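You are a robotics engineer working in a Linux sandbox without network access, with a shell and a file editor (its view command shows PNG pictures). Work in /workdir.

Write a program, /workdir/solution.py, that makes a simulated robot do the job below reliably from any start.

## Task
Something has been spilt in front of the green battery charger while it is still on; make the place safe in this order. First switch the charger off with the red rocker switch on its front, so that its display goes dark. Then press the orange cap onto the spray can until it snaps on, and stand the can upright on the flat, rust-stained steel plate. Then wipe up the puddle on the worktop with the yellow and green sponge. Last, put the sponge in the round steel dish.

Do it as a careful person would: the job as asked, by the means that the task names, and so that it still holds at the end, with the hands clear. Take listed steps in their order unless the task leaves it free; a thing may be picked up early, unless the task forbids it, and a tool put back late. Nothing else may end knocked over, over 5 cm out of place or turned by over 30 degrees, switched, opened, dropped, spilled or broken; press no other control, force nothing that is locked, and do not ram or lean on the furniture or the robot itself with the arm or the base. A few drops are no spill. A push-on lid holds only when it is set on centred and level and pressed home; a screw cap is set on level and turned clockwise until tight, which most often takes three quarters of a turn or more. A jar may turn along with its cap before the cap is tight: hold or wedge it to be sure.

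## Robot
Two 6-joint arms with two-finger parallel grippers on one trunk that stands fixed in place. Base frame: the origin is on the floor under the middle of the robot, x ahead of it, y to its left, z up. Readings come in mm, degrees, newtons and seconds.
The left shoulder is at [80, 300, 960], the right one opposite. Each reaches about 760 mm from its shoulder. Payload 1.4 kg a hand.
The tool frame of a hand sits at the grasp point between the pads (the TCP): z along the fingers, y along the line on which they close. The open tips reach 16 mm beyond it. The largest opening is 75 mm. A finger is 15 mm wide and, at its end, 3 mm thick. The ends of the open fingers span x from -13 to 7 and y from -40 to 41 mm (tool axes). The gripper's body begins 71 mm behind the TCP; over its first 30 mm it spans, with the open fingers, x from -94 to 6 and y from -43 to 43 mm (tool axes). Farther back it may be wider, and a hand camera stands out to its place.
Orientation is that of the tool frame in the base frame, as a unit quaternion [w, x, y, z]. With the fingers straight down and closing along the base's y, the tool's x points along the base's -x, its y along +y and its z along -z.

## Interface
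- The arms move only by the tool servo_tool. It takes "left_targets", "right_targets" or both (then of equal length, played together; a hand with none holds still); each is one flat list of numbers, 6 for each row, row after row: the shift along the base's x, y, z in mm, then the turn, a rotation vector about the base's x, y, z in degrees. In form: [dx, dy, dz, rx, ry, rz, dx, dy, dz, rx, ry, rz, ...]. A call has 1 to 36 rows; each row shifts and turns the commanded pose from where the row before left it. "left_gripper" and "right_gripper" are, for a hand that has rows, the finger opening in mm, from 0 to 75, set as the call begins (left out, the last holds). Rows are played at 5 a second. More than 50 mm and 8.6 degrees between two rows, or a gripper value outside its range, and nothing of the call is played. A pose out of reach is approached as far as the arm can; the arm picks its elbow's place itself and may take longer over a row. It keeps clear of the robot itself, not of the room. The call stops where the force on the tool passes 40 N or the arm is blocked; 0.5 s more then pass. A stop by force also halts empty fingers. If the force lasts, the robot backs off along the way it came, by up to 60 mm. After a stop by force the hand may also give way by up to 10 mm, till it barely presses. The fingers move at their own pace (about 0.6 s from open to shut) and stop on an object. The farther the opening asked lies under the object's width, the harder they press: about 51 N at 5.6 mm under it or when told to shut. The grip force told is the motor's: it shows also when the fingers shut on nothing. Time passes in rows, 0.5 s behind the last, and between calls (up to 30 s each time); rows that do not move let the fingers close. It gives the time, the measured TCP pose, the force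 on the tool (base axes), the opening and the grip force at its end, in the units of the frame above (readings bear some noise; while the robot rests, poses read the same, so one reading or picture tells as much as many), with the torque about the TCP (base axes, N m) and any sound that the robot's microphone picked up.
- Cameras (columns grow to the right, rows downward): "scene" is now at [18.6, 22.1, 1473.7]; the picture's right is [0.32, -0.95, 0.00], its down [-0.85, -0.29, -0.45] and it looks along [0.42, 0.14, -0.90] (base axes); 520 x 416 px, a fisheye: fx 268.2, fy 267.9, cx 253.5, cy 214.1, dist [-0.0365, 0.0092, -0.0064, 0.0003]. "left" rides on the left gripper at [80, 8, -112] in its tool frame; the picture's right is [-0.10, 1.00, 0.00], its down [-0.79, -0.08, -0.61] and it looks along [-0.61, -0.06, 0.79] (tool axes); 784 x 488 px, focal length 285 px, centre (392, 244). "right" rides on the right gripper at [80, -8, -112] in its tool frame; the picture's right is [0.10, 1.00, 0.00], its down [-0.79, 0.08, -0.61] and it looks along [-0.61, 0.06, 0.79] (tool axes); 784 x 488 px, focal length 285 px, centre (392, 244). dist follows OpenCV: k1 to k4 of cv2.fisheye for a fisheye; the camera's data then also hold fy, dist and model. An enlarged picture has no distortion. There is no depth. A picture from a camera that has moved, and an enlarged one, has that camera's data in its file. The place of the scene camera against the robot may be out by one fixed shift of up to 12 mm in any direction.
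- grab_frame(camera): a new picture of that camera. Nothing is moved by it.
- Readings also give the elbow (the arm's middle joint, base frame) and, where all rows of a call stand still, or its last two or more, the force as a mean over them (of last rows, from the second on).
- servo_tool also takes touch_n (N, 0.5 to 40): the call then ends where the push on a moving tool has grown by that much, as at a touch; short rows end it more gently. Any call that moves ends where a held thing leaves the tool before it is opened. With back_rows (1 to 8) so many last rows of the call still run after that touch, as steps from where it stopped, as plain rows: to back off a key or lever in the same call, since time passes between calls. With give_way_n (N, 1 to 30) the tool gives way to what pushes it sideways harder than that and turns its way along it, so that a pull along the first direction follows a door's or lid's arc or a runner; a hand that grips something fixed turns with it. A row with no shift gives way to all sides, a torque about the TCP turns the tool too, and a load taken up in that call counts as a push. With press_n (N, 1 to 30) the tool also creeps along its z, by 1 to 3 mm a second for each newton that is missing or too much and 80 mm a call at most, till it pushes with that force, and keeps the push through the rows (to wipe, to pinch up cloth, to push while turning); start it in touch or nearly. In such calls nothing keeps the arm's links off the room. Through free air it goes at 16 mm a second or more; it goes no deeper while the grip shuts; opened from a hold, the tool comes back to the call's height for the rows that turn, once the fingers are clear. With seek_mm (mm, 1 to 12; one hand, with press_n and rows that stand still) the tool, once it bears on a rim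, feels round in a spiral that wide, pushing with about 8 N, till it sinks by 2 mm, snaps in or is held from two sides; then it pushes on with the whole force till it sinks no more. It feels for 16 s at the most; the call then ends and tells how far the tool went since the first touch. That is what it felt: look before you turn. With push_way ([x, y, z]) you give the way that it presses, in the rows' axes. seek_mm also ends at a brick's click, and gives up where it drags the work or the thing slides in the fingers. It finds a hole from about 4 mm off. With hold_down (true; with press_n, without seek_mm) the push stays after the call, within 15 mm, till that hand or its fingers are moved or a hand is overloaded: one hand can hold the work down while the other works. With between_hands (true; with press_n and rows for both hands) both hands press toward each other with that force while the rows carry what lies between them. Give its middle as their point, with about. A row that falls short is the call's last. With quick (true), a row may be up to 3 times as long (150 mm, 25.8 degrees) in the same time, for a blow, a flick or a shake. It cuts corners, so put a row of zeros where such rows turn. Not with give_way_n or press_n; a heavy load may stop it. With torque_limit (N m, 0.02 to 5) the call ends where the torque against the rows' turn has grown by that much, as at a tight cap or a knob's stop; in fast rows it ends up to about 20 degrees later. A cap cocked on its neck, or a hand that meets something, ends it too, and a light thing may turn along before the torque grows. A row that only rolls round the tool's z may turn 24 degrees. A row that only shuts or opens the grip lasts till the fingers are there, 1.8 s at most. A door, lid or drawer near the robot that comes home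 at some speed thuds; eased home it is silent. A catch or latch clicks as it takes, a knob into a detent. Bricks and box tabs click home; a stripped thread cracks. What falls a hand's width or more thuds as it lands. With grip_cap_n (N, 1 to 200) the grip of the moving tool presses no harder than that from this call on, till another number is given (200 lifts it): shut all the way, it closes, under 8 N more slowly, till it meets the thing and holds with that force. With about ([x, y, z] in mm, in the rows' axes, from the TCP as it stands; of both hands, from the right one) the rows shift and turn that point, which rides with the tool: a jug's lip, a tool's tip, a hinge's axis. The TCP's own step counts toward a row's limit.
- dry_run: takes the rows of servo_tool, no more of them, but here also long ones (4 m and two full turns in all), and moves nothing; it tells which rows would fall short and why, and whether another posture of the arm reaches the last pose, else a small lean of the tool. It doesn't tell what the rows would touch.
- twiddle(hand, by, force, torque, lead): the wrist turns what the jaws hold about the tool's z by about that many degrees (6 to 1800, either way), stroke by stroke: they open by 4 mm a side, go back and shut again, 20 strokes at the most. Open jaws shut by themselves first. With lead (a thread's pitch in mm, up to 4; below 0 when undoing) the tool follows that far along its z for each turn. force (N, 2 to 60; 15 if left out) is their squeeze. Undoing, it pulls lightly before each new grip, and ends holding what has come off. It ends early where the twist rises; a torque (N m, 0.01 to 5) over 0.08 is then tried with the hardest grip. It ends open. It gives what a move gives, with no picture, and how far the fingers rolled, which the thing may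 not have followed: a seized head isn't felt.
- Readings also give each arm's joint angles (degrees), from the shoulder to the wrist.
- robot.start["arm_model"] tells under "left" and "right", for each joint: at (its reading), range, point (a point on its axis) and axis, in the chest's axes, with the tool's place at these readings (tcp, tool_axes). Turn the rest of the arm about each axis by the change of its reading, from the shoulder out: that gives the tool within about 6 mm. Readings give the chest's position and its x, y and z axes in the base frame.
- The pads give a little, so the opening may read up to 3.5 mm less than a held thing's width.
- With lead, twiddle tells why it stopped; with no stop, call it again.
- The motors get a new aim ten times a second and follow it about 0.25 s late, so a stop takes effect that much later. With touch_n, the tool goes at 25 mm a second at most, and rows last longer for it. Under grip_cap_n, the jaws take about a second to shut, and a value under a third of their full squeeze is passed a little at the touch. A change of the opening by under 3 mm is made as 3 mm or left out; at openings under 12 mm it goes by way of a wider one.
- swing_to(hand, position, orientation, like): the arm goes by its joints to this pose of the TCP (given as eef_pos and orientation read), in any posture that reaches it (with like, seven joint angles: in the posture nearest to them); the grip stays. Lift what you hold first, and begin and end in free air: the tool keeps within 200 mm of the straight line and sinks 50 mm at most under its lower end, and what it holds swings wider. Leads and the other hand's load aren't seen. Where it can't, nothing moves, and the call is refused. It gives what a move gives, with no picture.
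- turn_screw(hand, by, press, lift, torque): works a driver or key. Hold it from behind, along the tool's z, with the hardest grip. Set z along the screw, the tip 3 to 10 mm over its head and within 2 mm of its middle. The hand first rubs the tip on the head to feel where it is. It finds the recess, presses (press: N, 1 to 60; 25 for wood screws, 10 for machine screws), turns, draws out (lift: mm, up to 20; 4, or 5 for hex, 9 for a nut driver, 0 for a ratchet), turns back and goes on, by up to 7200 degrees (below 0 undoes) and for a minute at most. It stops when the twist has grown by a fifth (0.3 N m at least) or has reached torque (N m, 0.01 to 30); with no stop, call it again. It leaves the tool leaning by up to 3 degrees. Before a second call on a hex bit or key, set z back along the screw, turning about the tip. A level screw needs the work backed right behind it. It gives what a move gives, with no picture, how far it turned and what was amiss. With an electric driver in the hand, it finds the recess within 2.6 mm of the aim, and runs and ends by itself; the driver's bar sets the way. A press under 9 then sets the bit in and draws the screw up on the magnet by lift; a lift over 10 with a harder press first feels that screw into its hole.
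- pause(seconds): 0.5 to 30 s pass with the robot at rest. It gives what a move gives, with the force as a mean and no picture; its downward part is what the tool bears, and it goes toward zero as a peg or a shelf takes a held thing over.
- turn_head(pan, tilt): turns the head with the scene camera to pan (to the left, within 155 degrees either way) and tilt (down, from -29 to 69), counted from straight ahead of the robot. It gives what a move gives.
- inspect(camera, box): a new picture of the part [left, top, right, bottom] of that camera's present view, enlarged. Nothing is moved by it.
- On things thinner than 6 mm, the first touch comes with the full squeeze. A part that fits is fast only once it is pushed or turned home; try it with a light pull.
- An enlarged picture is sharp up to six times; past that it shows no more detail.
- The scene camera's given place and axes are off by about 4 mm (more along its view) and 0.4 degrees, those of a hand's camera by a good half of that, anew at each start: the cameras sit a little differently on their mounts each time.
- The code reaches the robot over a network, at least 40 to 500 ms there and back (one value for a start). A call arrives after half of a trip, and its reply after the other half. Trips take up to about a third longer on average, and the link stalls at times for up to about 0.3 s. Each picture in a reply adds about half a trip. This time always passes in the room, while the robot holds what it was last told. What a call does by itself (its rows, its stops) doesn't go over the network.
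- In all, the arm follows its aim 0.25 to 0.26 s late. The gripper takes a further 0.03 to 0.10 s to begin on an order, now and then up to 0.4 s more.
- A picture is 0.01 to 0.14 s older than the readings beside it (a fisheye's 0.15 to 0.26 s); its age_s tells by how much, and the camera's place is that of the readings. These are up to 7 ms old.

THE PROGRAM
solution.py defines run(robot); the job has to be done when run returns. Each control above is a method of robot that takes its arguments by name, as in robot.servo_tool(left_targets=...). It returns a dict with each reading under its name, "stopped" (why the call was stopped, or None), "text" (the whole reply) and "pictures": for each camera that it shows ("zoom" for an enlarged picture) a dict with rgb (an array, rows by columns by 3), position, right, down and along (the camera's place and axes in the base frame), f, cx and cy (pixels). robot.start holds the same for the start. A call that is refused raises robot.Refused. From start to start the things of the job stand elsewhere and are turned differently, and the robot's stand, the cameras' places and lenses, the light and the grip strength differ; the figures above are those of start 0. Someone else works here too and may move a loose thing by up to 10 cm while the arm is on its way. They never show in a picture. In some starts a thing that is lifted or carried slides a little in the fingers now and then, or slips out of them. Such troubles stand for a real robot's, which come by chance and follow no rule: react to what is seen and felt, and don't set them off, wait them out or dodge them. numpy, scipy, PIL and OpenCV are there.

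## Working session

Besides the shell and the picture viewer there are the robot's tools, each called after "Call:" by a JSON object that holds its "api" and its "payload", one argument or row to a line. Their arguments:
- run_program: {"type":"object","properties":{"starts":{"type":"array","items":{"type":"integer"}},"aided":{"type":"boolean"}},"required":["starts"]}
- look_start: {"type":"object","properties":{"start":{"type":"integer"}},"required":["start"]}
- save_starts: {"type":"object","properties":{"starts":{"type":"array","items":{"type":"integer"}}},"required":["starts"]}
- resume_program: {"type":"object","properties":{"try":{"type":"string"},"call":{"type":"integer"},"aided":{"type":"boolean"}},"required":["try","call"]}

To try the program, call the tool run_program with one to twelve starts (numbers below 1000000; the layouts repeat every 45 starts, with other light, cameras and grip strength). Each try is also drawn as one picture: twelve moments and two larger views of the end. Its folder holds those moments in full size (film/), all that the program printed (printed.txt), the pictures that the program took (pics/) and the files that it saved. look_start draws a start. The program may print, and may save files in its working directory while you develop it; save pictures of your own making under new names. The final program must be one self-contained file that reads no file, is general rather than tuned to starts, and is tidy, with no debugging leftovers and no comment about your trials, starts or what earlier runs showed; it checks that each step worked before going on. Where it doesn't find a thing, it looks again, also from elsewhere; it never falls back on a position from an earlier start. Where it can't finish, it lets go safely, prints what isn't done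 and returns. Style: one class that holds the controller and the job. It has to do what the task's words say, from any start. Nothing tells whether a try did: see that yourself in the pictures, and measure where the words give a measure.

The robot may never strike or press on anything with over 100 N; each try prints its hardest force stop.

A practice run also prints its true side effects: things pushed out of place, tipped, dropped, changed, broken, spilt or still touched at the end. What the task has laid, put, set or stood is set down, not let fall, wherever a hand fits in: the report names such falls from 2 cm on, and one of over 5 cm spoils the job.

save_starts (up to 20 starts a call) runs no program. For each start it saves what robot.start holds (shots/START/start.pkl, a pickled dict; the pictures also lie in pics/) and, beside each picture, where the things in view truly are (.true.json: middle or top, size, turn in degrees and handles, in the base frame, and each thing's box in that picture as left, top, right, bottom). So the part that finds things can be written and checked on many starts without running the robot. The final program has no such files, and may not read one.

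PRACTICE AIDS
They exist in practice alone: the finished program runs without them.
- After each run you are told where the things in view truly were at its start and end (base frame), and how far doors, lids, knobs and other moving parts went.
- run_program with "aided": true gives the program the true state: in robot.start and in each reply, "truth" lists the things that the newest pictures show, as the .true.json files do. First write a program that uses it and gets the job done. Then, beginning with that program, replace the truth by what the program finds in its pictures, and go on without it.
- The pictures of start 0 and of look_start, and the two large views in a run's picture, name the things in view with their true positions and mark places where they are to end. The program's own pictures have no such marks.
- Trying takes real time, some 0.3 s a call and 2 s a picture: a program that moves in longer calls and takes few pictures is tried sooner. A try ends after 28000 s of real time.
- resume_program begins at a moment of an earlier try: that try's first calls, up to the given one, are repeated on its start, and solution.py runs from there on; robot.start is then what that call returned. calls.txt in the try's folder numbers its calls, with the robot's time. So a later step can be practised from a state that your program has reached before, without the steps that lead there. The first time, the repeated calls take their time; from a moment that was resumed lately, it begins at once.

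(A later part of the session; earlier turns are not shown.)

View /workdir/m243.png

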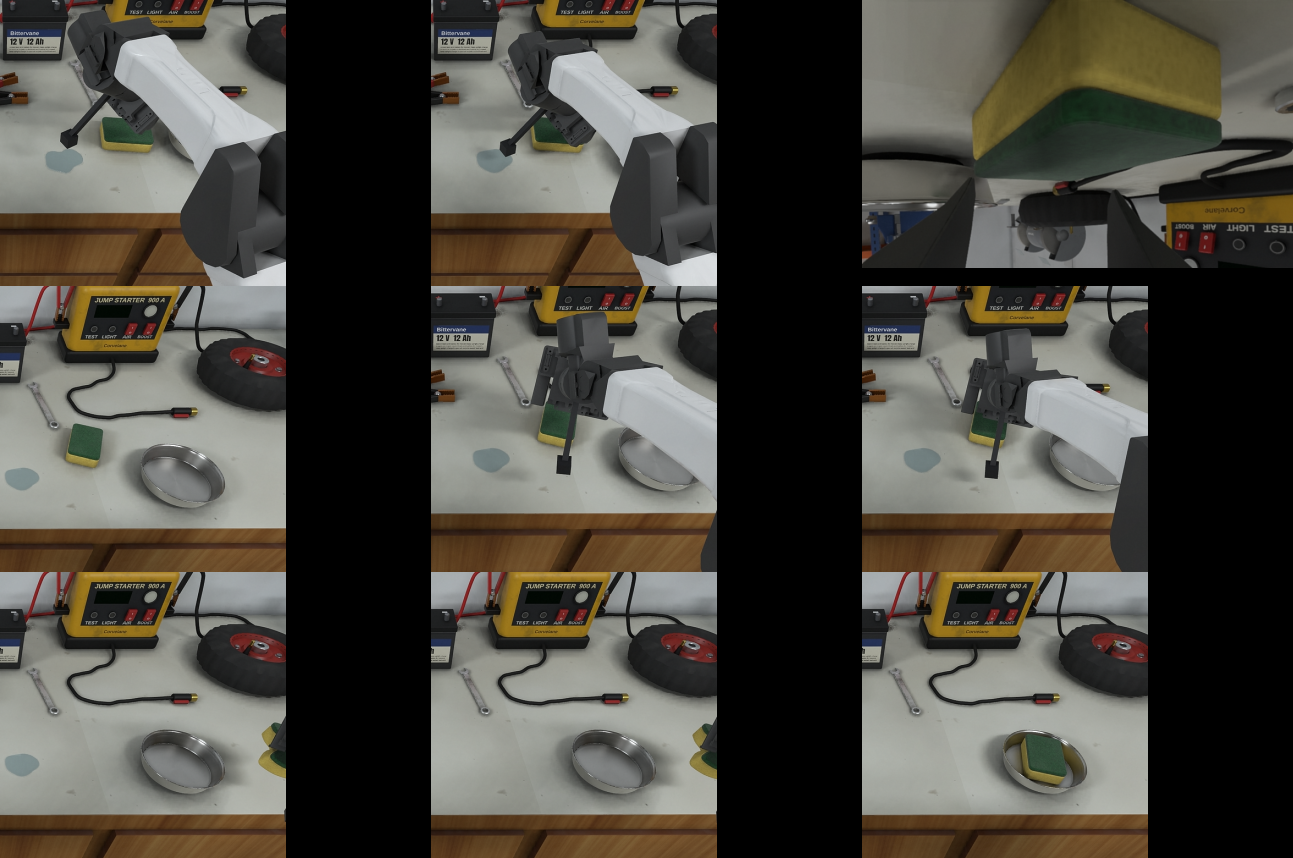

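Call:
{"api": "run_program", "payload": {
  "starts": [265,266,267,268,269,270,271,272,273,274,342]
}}

```text
start 265: the program ran to its end; ended at 256 s after 191 calls; force stops 0; side effects: none; picture: runs/069_start265/film.png
truly, at the start (base frame, mm): charger switch middle [719.0, 230.0, 979.0], turned to 12.0 degrees (shut -12.0, open 12.0); brake cleaner can middle [658.0, 299.0, 991.0], turned -8.0 degrees; steel plate middle [620.0, 415.0, 916.0], turned 0.0 degrees; sponge middle [570.0, -209.0, 926.0]; steel parts dish middle [711.0, -354.0, 931.0], turned -91.0 degrees; lid middle [600.0, 190.0, 933.0], turned -90.0 degrees; eighth drawer middle [710.0, -455.0, 757.0], slid to 0.0 (shut 0.0, open 420.0); seventh drawer middle [710.0, 99.0, 757.0], slid to 0.0 (shut 0.0, open 420.0); battery charger middle [800.0, 290.0, 997.0], turned -90.0 degrees; red charger lead middle [817.0, 237.0, 921.0]; black charger lead middle [830.0, 286.0, 915.0]
truly, at the end (base frame, mm): charger switch middle [719.0, 230.0, 977.0], turned to -12.0 degrees (shut -12.0, open 12.0); brake cleaner can middle [626.0, 423.0, 1003.0], turned 5.0 degrees; steel plate middle [620.0, 415.0, 916.0], turned 0.0 degrees; sponge middle [714.0, -351.0, 940.0]; steel parts dish middle [711.0, -354.0, 931.0], turned -91.0 degrees; lid middle [626.0, 423.0, 1075.0], turned -65.0 degrees
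truly, parts that move: charger switch turns from -12 (shut) to 12 (open) degrees: 12 at the start, -12 to 12 on the way, -12 at the end; eighth drawer slides from 0 (shut) to 420 (open) mm: 0 at the start, 0 to 0 on the way, 0 at the end; seventh drawer slides from 0 (shut) to 420 (open) mm: 0 at the start, 0 to 0 on the way, 0 at the end; nail slides from 0 (shut) to 32 (open) mm: 0 at the start, 0 to 0 on the way, 0 at the end; socket case lid turns from 180 (shut) to 0 (open) degrees: -0 at the start, -0 to -0 on the way, -0 at the end; sixth drawer slides from 0 (shut) to 420 (open) mm: 0 at the start, 0 to 0 on the way, 0 at the end; boost switch turns from -12 (shut) to 12 (open) degrees: -12 at the start, -12 to -12 on the way, -12 at the end; air switch turns from -12 (shut) to 12 (open) degrees: -12 at the start, -12 to -12 on the way, -12 at the end
The job is done.

start 266: the program ran to its end; ended at 311 s after 218 calls; force stops 0; side effects: none; picture: runs/069_start266/film.png
truly, at the start (base frame, mm): charger switch middle [719.0, 180.0, 979.0], turned to 12.0 degrees (shut -12.0, open 12.0); brake cleaner can middle [615.0, 235.0, 991.0], turned -157.0 degrees; steel plate middle [620.0, 365.0, 916.0], turned 0.0 degrees; sponge middle [571.0, -195.0, 926.0]; steel parts dish middle [686.0, -347.0, 931.0], turned -4.0 degrees; lid middle [600.0, 140.0, 933.0], turned -90.0 degrees; eighth drawer middle [710.0, -505.0, 757.0], slid to 0.0 (shut 0.0, open 420.0); battery charger middle [800.0, 240.0, 997.0], turned -90.0 degrees; seventh drawer middle [710.0, 49.0, 757.0], slid to 0.0 (shut 0.0, open 420.0); socket case lid middle [671.0, 634.0, 920.0], turned to -0.0 degrees (shut 180.0, open 0.0); red charger lead middle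 [817.0, 187.0, 921.0]; black charger lead middle [830.0, 236.0, 915.0]; sixth drawer middle [710.0, 580.0, 757.0], slid to 0.0 (shut 0.0, open 420.0)
truly, at the end (base frame, mm): charger switch middle [719.0, 180.0, 977.0], turned to -12.0 degrees (shut -12.0, open 12.0); brake cleaner can middle [624.0, 368.0, 1003.0], turned -146.0 degrees; steel plate middle [620.0, 365.0, 916.0], turned 0.0 degrees; sponge middle [687.0, -348.0, 940.0]; steel parts dish middle [686.0, -347.0, 931.0], turned -4.0 degrees; lid middle [624.0, 368.0, 1075.0], turned -115.0 degrees
truly, parts that move: charger switch turns from -12 (shut) to 12 (open) degrees: 12 at the start, -12 to 12 on the way, -12 at the end; eighth drawer slides from 0 (shut) to 420 (open) mm: 0 at the start, 0 to 0 on the way, 0 at the end; seventh drawer slides from 0 (shut) to 420 (open) mm: 0 at the start, 0 to 0 on the way, 0 at the end; socket case lid turns from 180 (shut) to 0 (open) degrees: -0 at the start, -0 to -0 on the way, -0 at the end; sixth drawer slides from 0 (shut) to 420 (open) mm: 0 at the start, 0 to 0 on the way, 0 at the end; nail slides from 0 (shut) to 32 (open) mm: 0 at the start, 0 to 0 on the way, 0 at the end; boost switch turns from -12 (shut) to 12 (open) degrees: -12 at the start, -12 to -12 on the way, -12 at the end; air switch turns from -12 (shut) to 12 (open) degrees: -12 at the start, -12 to -12 on the way, -12 at the end
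The job is done.

start 267: the program ran to its end; ended at 340 s after 233 calls; force stops 0; side effects: none; picture: runs/069_start267/film.png
truly, at the start (base frame, mm): charger switch middle [719.0, 180.0, 979.0], turned to 12.0 degrees (shut -12.0, open 12.0); brake cleaner can middle [585.0, 248.0, 991.0], turned -67.0 degrees; steel plate middle [620.0, 365.0, 916.0], turned 0.0 degrees; sponge middle [566.0, -246.0, 926.0]; steel parts dish middle [710.0, -280.0, 931.0], turned -90.0 degrees; lid middle [600.0, 140.0, 933.0], turned -90.0 degrees; eighth drawer middle [710.0, -505.0, 757.0], slid to 0.0 (shut 0.0, open 420.0); battery charger middle [800.0, 240.0, 997.0], turned -90.0 degrees; seventh drawer middle [710.0, 49.0, 757.0], slid to 0.0 (shut 0.0, open 420.0); socket case lid middle [671.0, 634.0, 920.0], turned to -0.0 degrees (shut 180.0, open 0.0); red charger lead middle [817.0, 187.0, 921.0]; black charger lead middle [830.0, 236.0, 915.0]; sixth drawer middle [710.0, 580.0, 757.0], slid to 0.0 (shut 0.0, open 420.0)
truly, at the end (base frame, mm): charger switch middle [719.0, 180.0, 977.0], turned to -11.9 degrees (shut -12.0, open 12.0); brake cleaner can middle [608.0, 361.0, 1003.0], turned -90.0 degrees; steel plate middle [620.0, 365.0, 916.0], turned 0.0 degrees; sponge middle [713.0, -277.0, 940.0]; steel parts dish middle [710.0, -280.0, 931.0], turned -90.0 degrees; lid middle [608.0, 361.0, 1075.0], turned -132.0 degrees
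truly, parts that move: charger switch turns from -12 (shut) to 12 (open) degrees: 12 at the start, -12 to 12 on the way, -11.9 at the end; eighth drawer slides from 0 (shut) to 420 (open) mm: 0 at the start, 0 to 0 on the way, 0 at the end; seventh drawer slides from 0 (shut) to 420 (open) mm: 0 at the start, 0 to 0 on the way, 0 at the end; socket case lid turns from 180 (shut) to 0 (open) degrees: -0 at the start, -0 to -0 on the way, -0 at the end; sixth drawer slides from 0 (shut) to 420 (open) mm: 0 at the start, 0 to 0 on the way, 0 at the end; nail slides from 0 (shut) to 32 (open) mm: 0 at the start, 0 to 0 on the way, 0 at the end; air switch turns from -12 (shut) to 12 (open) degrees: -12 at the start, -12 to -12 on the way, -12 at the end; boost switch turns from -12 (shut) to 12 (open) degrees: -12 at the start, -12 to -12 on the way, -12 at the end
Trouble: the left hand does not get to its place.
Trouble: the can is not on the plate.
The job is done.

start 268: the program ran to its end; ended at 365 s after 219 calls; force stops 0; side effects: none; picture: runs/069_start268/film.png
truly, at the start (base frame, mm): charger switch middle [719.0, 180.0, 979.0], turned to 12.0 degrees (shut -12.0, open 12.0); brake cleaner can middle [561.0, 261.0, 991.0], turned -5.0 degrees; steel plate middle [620.0, 365.0, 916.0], turned 0.0 degrees; sponge middle [545.0, -323.0, 926.0]; steel parts dish middle [714.0, -304.0, 931.0], turned -169.0 degrees; lid middle [600.0, 140.0, 933.0], turned -90.0 degrees; eighth drawer middle [710.0, -505.0, 757.0], slid to 0.0 (shut 0.0, open 420.0)
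truly, at the end (base frame, mm): charger switch middle [719.0, 180.0, 977.0], turned to -12.0 degrees (shut -12.0, open 12.0); brake cleaner can middle [629.0, 361.0, 1003.0], turned 6.0 degrees; steel plate middle [620.0, 365.0, 916.0], turned 0.0 degrees; sponge middle [722.0, -305.0, 940.0]; steel parts dish middle [714.0, -304.0, 931.0], turned -169.0 degrees; lid middle [629.0, 361.0, 1075.0], turned -78.0 degrees
truly, parts that move: charger switch turns from -12 (shut) to 12 (open) degrees: 12 at the start, -12 to 12 on the way, -12 at the end; eighth drawer slides from 0 (shut) to 420 (open) mm: 0 at the start, 0 to 0 on the way, 0 at the end; seventh drawer slides from 0 (shut) to 420 (open) mm: 0 at the start, 0 to 0 on the way, 0 at the end; socket case lid turns from 180 (shut) to 0 (open) degrees: -0 at the start, -0 to -0 on the way, -0 at the end; sixth drawer slides from 0 (shut) to 420 (open) mm: 0 at the start, 0 to 0 on the way, 0 at the end; nail slides from 0 (shut) to 32 (open) mm: 0 at the start, 0 to 0 on the way, 0 at the end; air switch turns from -12 (shut) to 12 (open) degrees: -12 at the start, -12 to -12 on the way, -12 at the end; boost switch turns from -12 (shut) to 12 (open) degrees: -12 at the start, -12 to -12 on the way, -12 at the end
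The job is done.

start 269: the program ran to its end; ended at 345 s after 223 calls; force stops 0; side effects: none; picture: runs/069_start269/film.png
truly, at the start (base frame, mm): charger switch middle [719.0, 180.0, 979.0], turned to 12.0 degrees (shut -12.0, open 12.0); brake cleaner can middle [561.0, 252.0, 991.0], turned 83.0 degrees; steel plate middle [620.0, 365.0, 916.0], turned 0.0 degrees; sponge middle [551.0, -305.0, 926.0]; steel parts dish middle [710.0, -280.0, 931.0], turned -90.0 degrees; lid middle [600.0, 140.0, 933.0], turned -90.0 degrees; seventh drawer middle [710.0, 49.0, 757.0], slid to 0.0 (shut 0.0, open 420.0); eighth drawer middle [710.0, -505.0, 757.0], slid to 0.0 (shut 0.0, open 420.0); battery charger middle [800.0, 240.0, 997.0], turned -90.0 degrees; red charger lead middle [817.0, 187.0, 921.0]; black charger lead middle [830.0, 236.0, 915.0]
truly, at the end (base frame, mm): charger switch middle [719.0, 180.0, 977.0], turned to -12.0 degrees (shut -12.0, open 12.0); brake cleaner can middle [626.0, 365.0, 1003.0], turned 93.0 degrees; steel plate middle [620.0, 365.0, 916.0], turned 0.0 degrees; sponge middle [714.0, -282.0, 940.0]; steel parts dish middle [710.0, -280.0, 931.0], turned -90.0 degrees; lid middle [626.0, 365.0, 1075.0], turned -97.0 degrees
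truly, parts that move: charger switch turns from -12 (shut) to 12 (open) degrees: 12 at the start, -12 to 12 on the way, -12 at the end; seventh drawer slides from 0 (shut) to 420 (open) mm: 0 at the start, 0 to 0 on the way, 0 at the end; eighth drawer slides from 0 (shut) to 420 (open) mm: 0 at the start, 0 to 0 on the way, 0 at the end; socket case lid turns from 180 (shut) to 0 (open) degrees: -0 at the start, -0 to -0 on the way, -0 at the end; sixth drawer slides from 0 (shut) to 420 (open) mm: 0 at the start, 0 to 0 on the way, 0 at the end; nail slides from 0 (shut) to 32 (open) mm: 0 at the start, 0 to 0 on the way, 0 at the end; air switch turns from -12 (shut) to 12 (open) degrees: -12 at the start, -12 to -12 on the way, -12 at the end; boost switch turns from -12 (shut) to 12 (open) degrees: -12 at the start, -12 to -12 on the way, -12 at the end
The job is done.

start 270: the program ran to its end; ended at 267 s after 184 calls; force stops 0; side effects: none; picture: runs/069_start270/film.png
truly, at the start (base frame, mm): charger switch middle [669.0, 180.0, 979.0], turned to 12.0 degrees (shut -12.0, open 12.0); brake cleaner can middle [546.0, 249.0, 991.0], turned -34.0 degrees; steel plate middle [570.0, 365.0, 916.0], turned 0.0 degrees; sponge middle [512.0, -203.0, 926.0]; steel parts dish middle [664.0, -301.0, 931.0], turned -100.0 degrees; lid middle [550.0, 140.0, 933.0], turned -90.0 degrees; eighth drawer middle [660.0, -505.0, 757.0], slid to 0.0 (shut 0.0, open 420.0)
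truly, at the end (base frame, mm): charger switch middle [669.0, 180.0, 977.0], turned to -12.0 degrees (shut -12.0, open 12.0); brake cleaner can middle [577.0, 367.0, 1003.0], turned -22.0 degrees; steel plate middle [570.0, 365.0, 916.0], turned 0.0 degrees; sponge middle [664.0, -301.0, 940.0]; steel parts dish middle [664.0, -301.0, 931.0], turned -100.0 degrees; lid middle [577.0, 367.0, 1075.0], turned -90.0 degrees
truly, parts that move: charger switch turns from -12 (shut) to 12 (open) degrees: 12 at the start, -12 to 12 on the way, -12 at the end; eighth drawer slides from 0 (shut) to 420 (open) mm: 0 at the start, 0 to 0 on the way, 0 at the end; socket case lid turns from 180 (shut) to 0 (open) degrees: -0 at the start, -0 to -0 on the way, -0 at the end; seventh drawer slides from 0 (shut) to 420 (open) mm: 0 at the start, 0 to 0 on the way, 0 at the end; nail slides from 0 (shut) to 32 (open) mm: 0 at the start, 0 to 0 on the way, 0 at the end; sixth drawer slides from 0 (shut) to 420 (open) mm: 0 at the start, 0 to 0 on the way, 0 at the end; boost switch turns from -12 (shut) to 12 (open) degrees: -12 at the start, -12 to -12 on the way, -12 at the end; test button slides from 0 (shut) to 2 (open) mm: -0 at the start, -0 to -0 on the way, -0 at the end
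The job is done.

start 271: the program ran to its end; ended at 321 s after 214 calls; force stops 0; side effects: none; picture: runs/069_start271/film.png
truly, at the start (base frame, mm): charger switch middle [669.0, 180.0, 979.0], turned to 12.0 degrees (shut -12.0, open 12.0); brake cleaner can middle [560.0, 242.0, 991.0], turned 26.0 degrees; steel plate middle [540.0, 380.0, 916.0], turned -1.0 degrees; sponge middle [510.0, -319.0, 926.0]; steel parts dish middle [660.0, -280.0, 931.0], turned -90.0 degrees; lid middle [550.0, 140.0, 933.0], turned -90.0 degrees; battery charger middle [750.0, 240.0, 997.0], turned -90.0 degrees; red charger lead middle [767.0, 187.0, 921.0]; seventh drawer middle [660.0, 49.0, 757.0], slid to 0.0 (shut 0.0, open 420.0); black charger lead middle [780.0, 236.0, 915.0]; socket case lid middle [621.0, 634.0, 920.0], turned to -0.0 degrees (shut 180.0, open 0.0); sixth drawer middle [660.0, 580.0, 757.0], slid to 0.0 (shut 0.0, open 420.0); eighth drawer middle [660.0, -505.0, 757.0], slid to 0.0 (shut 0.0, open 420.0); black charger clamp middle [755.0, 33.0, 919.0], turned 180.0 degrees
truly, at the end (base frame, mm): charger switch middle [669.0, 180.0, 977.0], turned to -11.9 degrees (shut -12.0, open 12.0); brake cleaner can middle [546.0, 390.0, 1003.0], turned 40.0 degrees; steel plate middle [540.0, 380.0, 916.0], turned -2.0 degrees; sponge middle [658.0, -283.0, 940.0]; steel parts dish middle [660.0, -280.0, 931.0], turned -90.0 degrees; lid middle [546.0, 390.0, 1075.0], turned -91.0 degrees; socket case lid middle [621.0, 634.0, 920.0], turned to -0.0 degrees (shut 180.0, open 0.0)
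truly, parts that move: charger switch turns from -12 (shut) to 12 (open) degrees: 12 at the start, -12 to 12 on the way, -11.9 at the end; seventh drawer slides from 0 (shut) to 420 (open) mm: 0 at the start, 0 to 0 on the way, 0 at the end; socket case lid turns from 180 (shut) to 0 (open) degrees: -0 at the start, -0 to -0 on the way, -0 at the end; sixth drawer slides from 0 (shut) to 420 (open) mm: 0 at the start, 0 to 0 on the way, 0 at the end; eighth drawer slides from 0 (shut) to 420 (open) mm: 0 at the start, 0 to 0 on the way, 0 at the end; nail slides from 0 (shut) to 32 (open) mm: 0 at the start, 0 to 0 on the way, 0 at the end; boost switch turns from -12 (shut) to 12 (open) degrees: -12 at the start, -12 to -12 on the way, -12 at the end; light button slides from 0 (shut) to 2 (open) mm: -0 at the start, -0 to -0 on the way, -0 at the end
Trouble: the cap has slipped out of the fingers.
The job is done.

start 272: the program ran to its end; ended at 257 s after 191 calls; force stops 0; side effects: none; picture: runs/069_start272/film.png
truly, at the start (base frame, mm): charger switch middle [719.0, 180.0, 979.0], turned to 12.0 degrees (shut -12.0, open 12.0); brake cleaner can middle [656.0, 230.0, 991.0], turned -66.0 degrees; steel plate middle [620.0, 365.0, 916.0], turned 0.0 degrees; sponge middle [565.0, -226.0, 926.0]; steel parts dish middle [642.0, -363.0, 931.0], turned 170.0 degrees; lid middle [600.0, 140.0, 933.0], turned -90.0 degrees; eighth drawer middle [710.0, -505.0, 757.0], slid to 0.0 (shut 0.0, open 420.0); battery charger middle [800.0, 240.0, 997.0], turned -90.0 degrees; seventh drawer middle [710.0, 49.0, 757.0], slid to 0.0 (shut 0.0, open 420.0); socket case lid middle [671.0, 634.0, 920.0], turned to -0.0 degrees (shut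 180.0, open 0.0); red charger lead middle [817.0, 187.0, 921.0]; sixth drawer middle [710.0, 580.0, 757.0], slid to 0.0 (shut 0.0, open 420.0); black charger lead middle [830.0, 236.0, 915.0]
truly, at the end (base frame, mm): charger switch middle [719.0, 180.0, 977.0], turned to -12.0 degrees (shut -12.0, open 12.0); brake cleaner can middle [625.0, 372.0, 1003.0], turned -53.0 degrees; steel plate middle [620.0, 365.0, 916.0], turned 0.0 degrees; sponge middle [648.0, -369.0, 940.0]; steel parts dish middle [642.0, -363.0, 931.0], turned 170.0 degrees; lid middle [625.0, 372.0, 1075.0], turned -70.0 degrees
truly, parts that move: charger switch turns from -12 (shut) to 12 (open) degrees: 12 at the start, -12 to 12 on the way, -12 at the end; eighth drawer slides from 0 (shut) to 420 (open) mm: 0 at the start, 0 to 0 on the way, 0 at the end; seventh drawer slides from 0 (shut) to 420 (open) mm: 0 at the start, 0 to 0 on the way, 0 at the end; socket case lid turns from 180 (shut) to 0 (open) degrees: -0 at the start, -0 to -0 on the way, -0 at the end; sixth drawer slides from 0 (shut) to 420 (open) mm: 0 at the start, 0 to 0 on the way, 0 at the end; nail slides from 0 (shut) to 32 (open) mm: 0 at the start, 0 to 0 on the way, 0 at the end; air switch turns from -12 (shut) to 12 (open) degrees: -12 at the start, -12 to -12 on the way, -12 at the end; light button slides from 0 (shut) to 2 (open) mm: -0 at the start, -0 to -0 on the way, -0 at the end
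The job is done.

start 273: the program ran to its end; ended at 337 s after 220 calls; force stops 0; side effects: none; picture: runs/069_start273/film.png
truly, at the start (base frame, mm): charger switch middle [719.0, 180.0, 979.0], turned to 12.0 degrees (shut -12.0, open 12.0); brake cleaner can middle [649.0, 251.0, 991.0], turned -175.0 degrees; steel plate middle [620.0, 365.0, 916.0], turned 0.0 degrees; sponge middle [546.0, -320.0, 926.0]; steel parts dish middle [687.0, -293.0, 931.0], turned -90.0 degrees; lid middle [600.0, 140.0, 933.0], turned -90.0 degrees; eighth drawer middle [710.0, -505.0, 757.0], slid to 0.0 (shut 0.0, open 420.0); battery charger middle [800.0, 240.0, 997.0], turned -90.0 degrees; seventh drawer middle [710.0, 49.0, 757.0], slid to 0.0 (shut 0.0, open 420.0); socket case lid middle [671.0, 634.0, 920.0], turned to -0.0 degrees (shut 180.0, open 0.0); red charger lead middle [817.0, 187.0, 921.0]; black charger lead middle [830.0, 236.0, 915.0]; sixth drawer middle [710.0, 580.0, 757.0], slid to 0.0 (shut 0.0, open 420.0)
truly, at the end (base frame, mm): charger switch middle [719.0, 180.0, 977.0], turned to -12.0 degrees (shut -12.0, open 12.0); brake cleaner can middle [625.0, 370.0, 1003.0], turned -165.0 degrees; steel plate middle [620.0, 365.0, 916.0], turned 0.0 degrees; sponge middle [684.0, -294.0, 940.0]; steel parts dish middle [687.0, -293.0, 931.0], turned -90.0 degrees; lid middle [625.0, 370.0, 1075.0], turned -70.0 degrees
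truly, parts that move: charger switch turns from -12 (shut) to 12 (open) degrees: 12 at the start, -12 to 12 on the way, -12 at the end; eighth drawer slides from 0 (shut) to 420 (open) mm: 0 at the start, 0 to 0 on the way, 0 at the end; seventh drawer slides from 0 (shut) to 420 (open) mm: 0 at the start, 0 to 0 on the way, 0 at the end; socket case lid turns from 180 (shut) to 0 (open) degrees: -0 at the start, -0 to -0 on the way, -0 at the end; sixth drawer slides from 0 (shut) to 420 (open) mm: 0 at the start, 0 to 0 on the way, 0 at the end; nail slides from 0 (shut) to 32 (open) mm: 0 at the start, 0 to 0 on the way, 0 at the end; air switch turns from -12 (shut) to 12 (open) degrees: -12 at the start, -12 to -12 on the way, -12 at the end; boost switch turns from -12 (shut) to 12 (open) degrees: -12 at the start, -12 to -12 on the way, -12 at the end
The job is done.

start 274: the program ran to its end; ended at 296 s after 220 calls; force stops 0; side effects: none; picture: runs/069_start274/film.png
truly, at the start (base frame, mm): charger switch middle [669.0, 180.0, 979.0], turned to 12.0 degrees (shut -12.0, open 12.0); brake cleaner can middle [523.0, 253.0, 991.0], turned -105.0 degrees; steel plate middle [570.0, 365.0, 916.0], turned 0.0 degrees; sponge middle [520.0, -227.0, 926.0]; steel parts dish middle [681.0, -305.0, 931.0], turned 94.0 degrees; lid middle [550.0, 140.0, 933.0], turned -90.0 degrees; eighth drawer middle [660.0, -505.0, 757.0], slid to 0.0 (shut 0.0, open 420.0); air chuck middle [775.0, -492.0, 919.0], turned -180.0 degrees; 13 mm wrench middle [816.0, -160.0, 914.0], turned 10.0 degrees; air hose middle [841.0, -325.0, 916.0]
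truly, at the end (base frame, mm): charger switch middle [669.0, 180.0, 977.0], turned to -12.0 degrees (shut -12.0, open 12.0); brake cleaner can middle [575.0, 369.0, 1003.0], turned -92.0 degrees; steel plate middle [570.0, 365.0, 916.0], turned 0.0 degrees; sponge middle [684.0, -302.0, 940.0]; steel parts dish middle [681.0, -305.0, 931.0], turned 94.0 degrees; lid middle [575.0, 369.0, 1075.0], turned -92.0 degrees; socket case lid middle [621.0, 634.0, 920.0], turned to -0.0 degrees (shut 180.0, open 0.0)
truly, parts that move: charger switch turns from -12 (shut) to 12 (open) degrees: 12 at the start, -12 to 12 on the way, -12 at the end; eighth drawer slides from 0 (shut) to 420 (open) mm: 0 at the start, 0 to 0 on the way, 0 at the end; socket case lid turns from 180 (shut) to 0 (open) degrees: -0 at the start, -0 to -0 on the way, -0 at the end; seventh drawer slides from 0 (shut) to 420 (open) mm: 0 at the start, 0 to 0 on the way, 0 at the end; sixth drawer slides from 0 (shut) to 420 (open) mm: 0 at the start, 0 to 0 on the way, 0 at the end; nail slides from 0 (shut) to 32 (open) mm: 0 at the start, 0 to 0 on the way, 0 at the end; test button slides from 0 (shut) to 2 (open) mm: -0 at the start, -0 to -0 on the way, -0 at the end; boost switch turns from -12 (shut) to 12 (open) degrees: -12 at the start, -12 to -12 on the way, -12 at the end
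The job is done.

start 342: the program ran to its end; ended at 336 s after 226 calls; force stops 0; side effects: none; picture: runs/069_start342/film.png
truly, at the start (base frame, mm): charger switch middle [719.0, 180.0, 979.0], turned to 12.0 degrees (shut -12.0, open 12.0); brake cleaner can middle [652.0, 247.0, 991.0], turned -121.0 degrees; steel plate middle [620.0, 365.0, 916.0], turned 0.0 degrees; sponge middle [695.0, -236.0, 926.0]; steel parts dish middle [675.0, -390.0, 931.0], turned -100.0 degrees; lid middle [600.0, 140.0, 933.0], turned -90.0 degrees; eighth drawer middle [710.0, -505.0, 757.0], slid to 0.0 (shut 0.0, open 420.0); battery charger middle [800.0, 240.0, 997.0], turned -90.0 degrees; seventh drawer middle [710.0, 49.0, 757.0], slid to 0.0 (shut 0.0, open 420.0); socket case lid middle [671.0, 634.0, 920.0], turned to -0.0 degrees (shut 180.0, open 0.0); red charger lead middle [817.0, 187.0, 921.0]; black charger lead middle [830.0, 236.0, 915.0]; sixth drawer middle [710.0, 580.0, 757.0], slid to 0.0 (shut 0.0, open 420.0)
truly, at the end (base frame, mm): charger switch middle [719.0, 180.0, 977.0], turned to -12.0 degrees (shut -12.0, open 12.0); brake cleaner can middle [620.0, 360.0, 1003.0], turned -110.0 degrees; steel plate middle [620.0, 365.0, 916.0], turned 0.0 degrees; sponge middle [677.0, -388.0, 940.0]; steel parts dish middle [675.0, -390.0, 931.0], turned -100.0 degrees; lid middle [620.0, 360.0, 1075.0], turned -69.0 degrees
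truly, parts that move: charger switch turns from -12 (shut) to 12 (open) degrees: 12 at the start, -12 to 12 on the way, -12 at the end; eighth drawer slides from 0 (shut) to 420 (open) mm: 0 at the start, 0 to 0 on the way, 0 at the end; seventh drawer slides from 0 (shut) to 420 (open) mm: 0 at the start, 0 to 0 on the way, 0 at the end; socket case lid turns from 180 (shut) to 0 (open) degrees: -0 at the start, -0 to -0 on the way, -0 at the end; sixth drawer slides from 0 (shut) to 420 (open) mm: 0 at the start, 0 to 0 on the way, 0 at the end; nail slides from 0 (shut) to 32 (open) mm: 0 at the start, 0 to 0 on the way, 0 at the end; test button slides from 0 (shut) to 2 (open) mm: -0 at the start, -0 to -0 on the way, -0 at the end; light button slides from 0 (shut) to 2 (open) mm: -0 at the start, -0 to -0 on the way, -0 at the end
The job is done.
```

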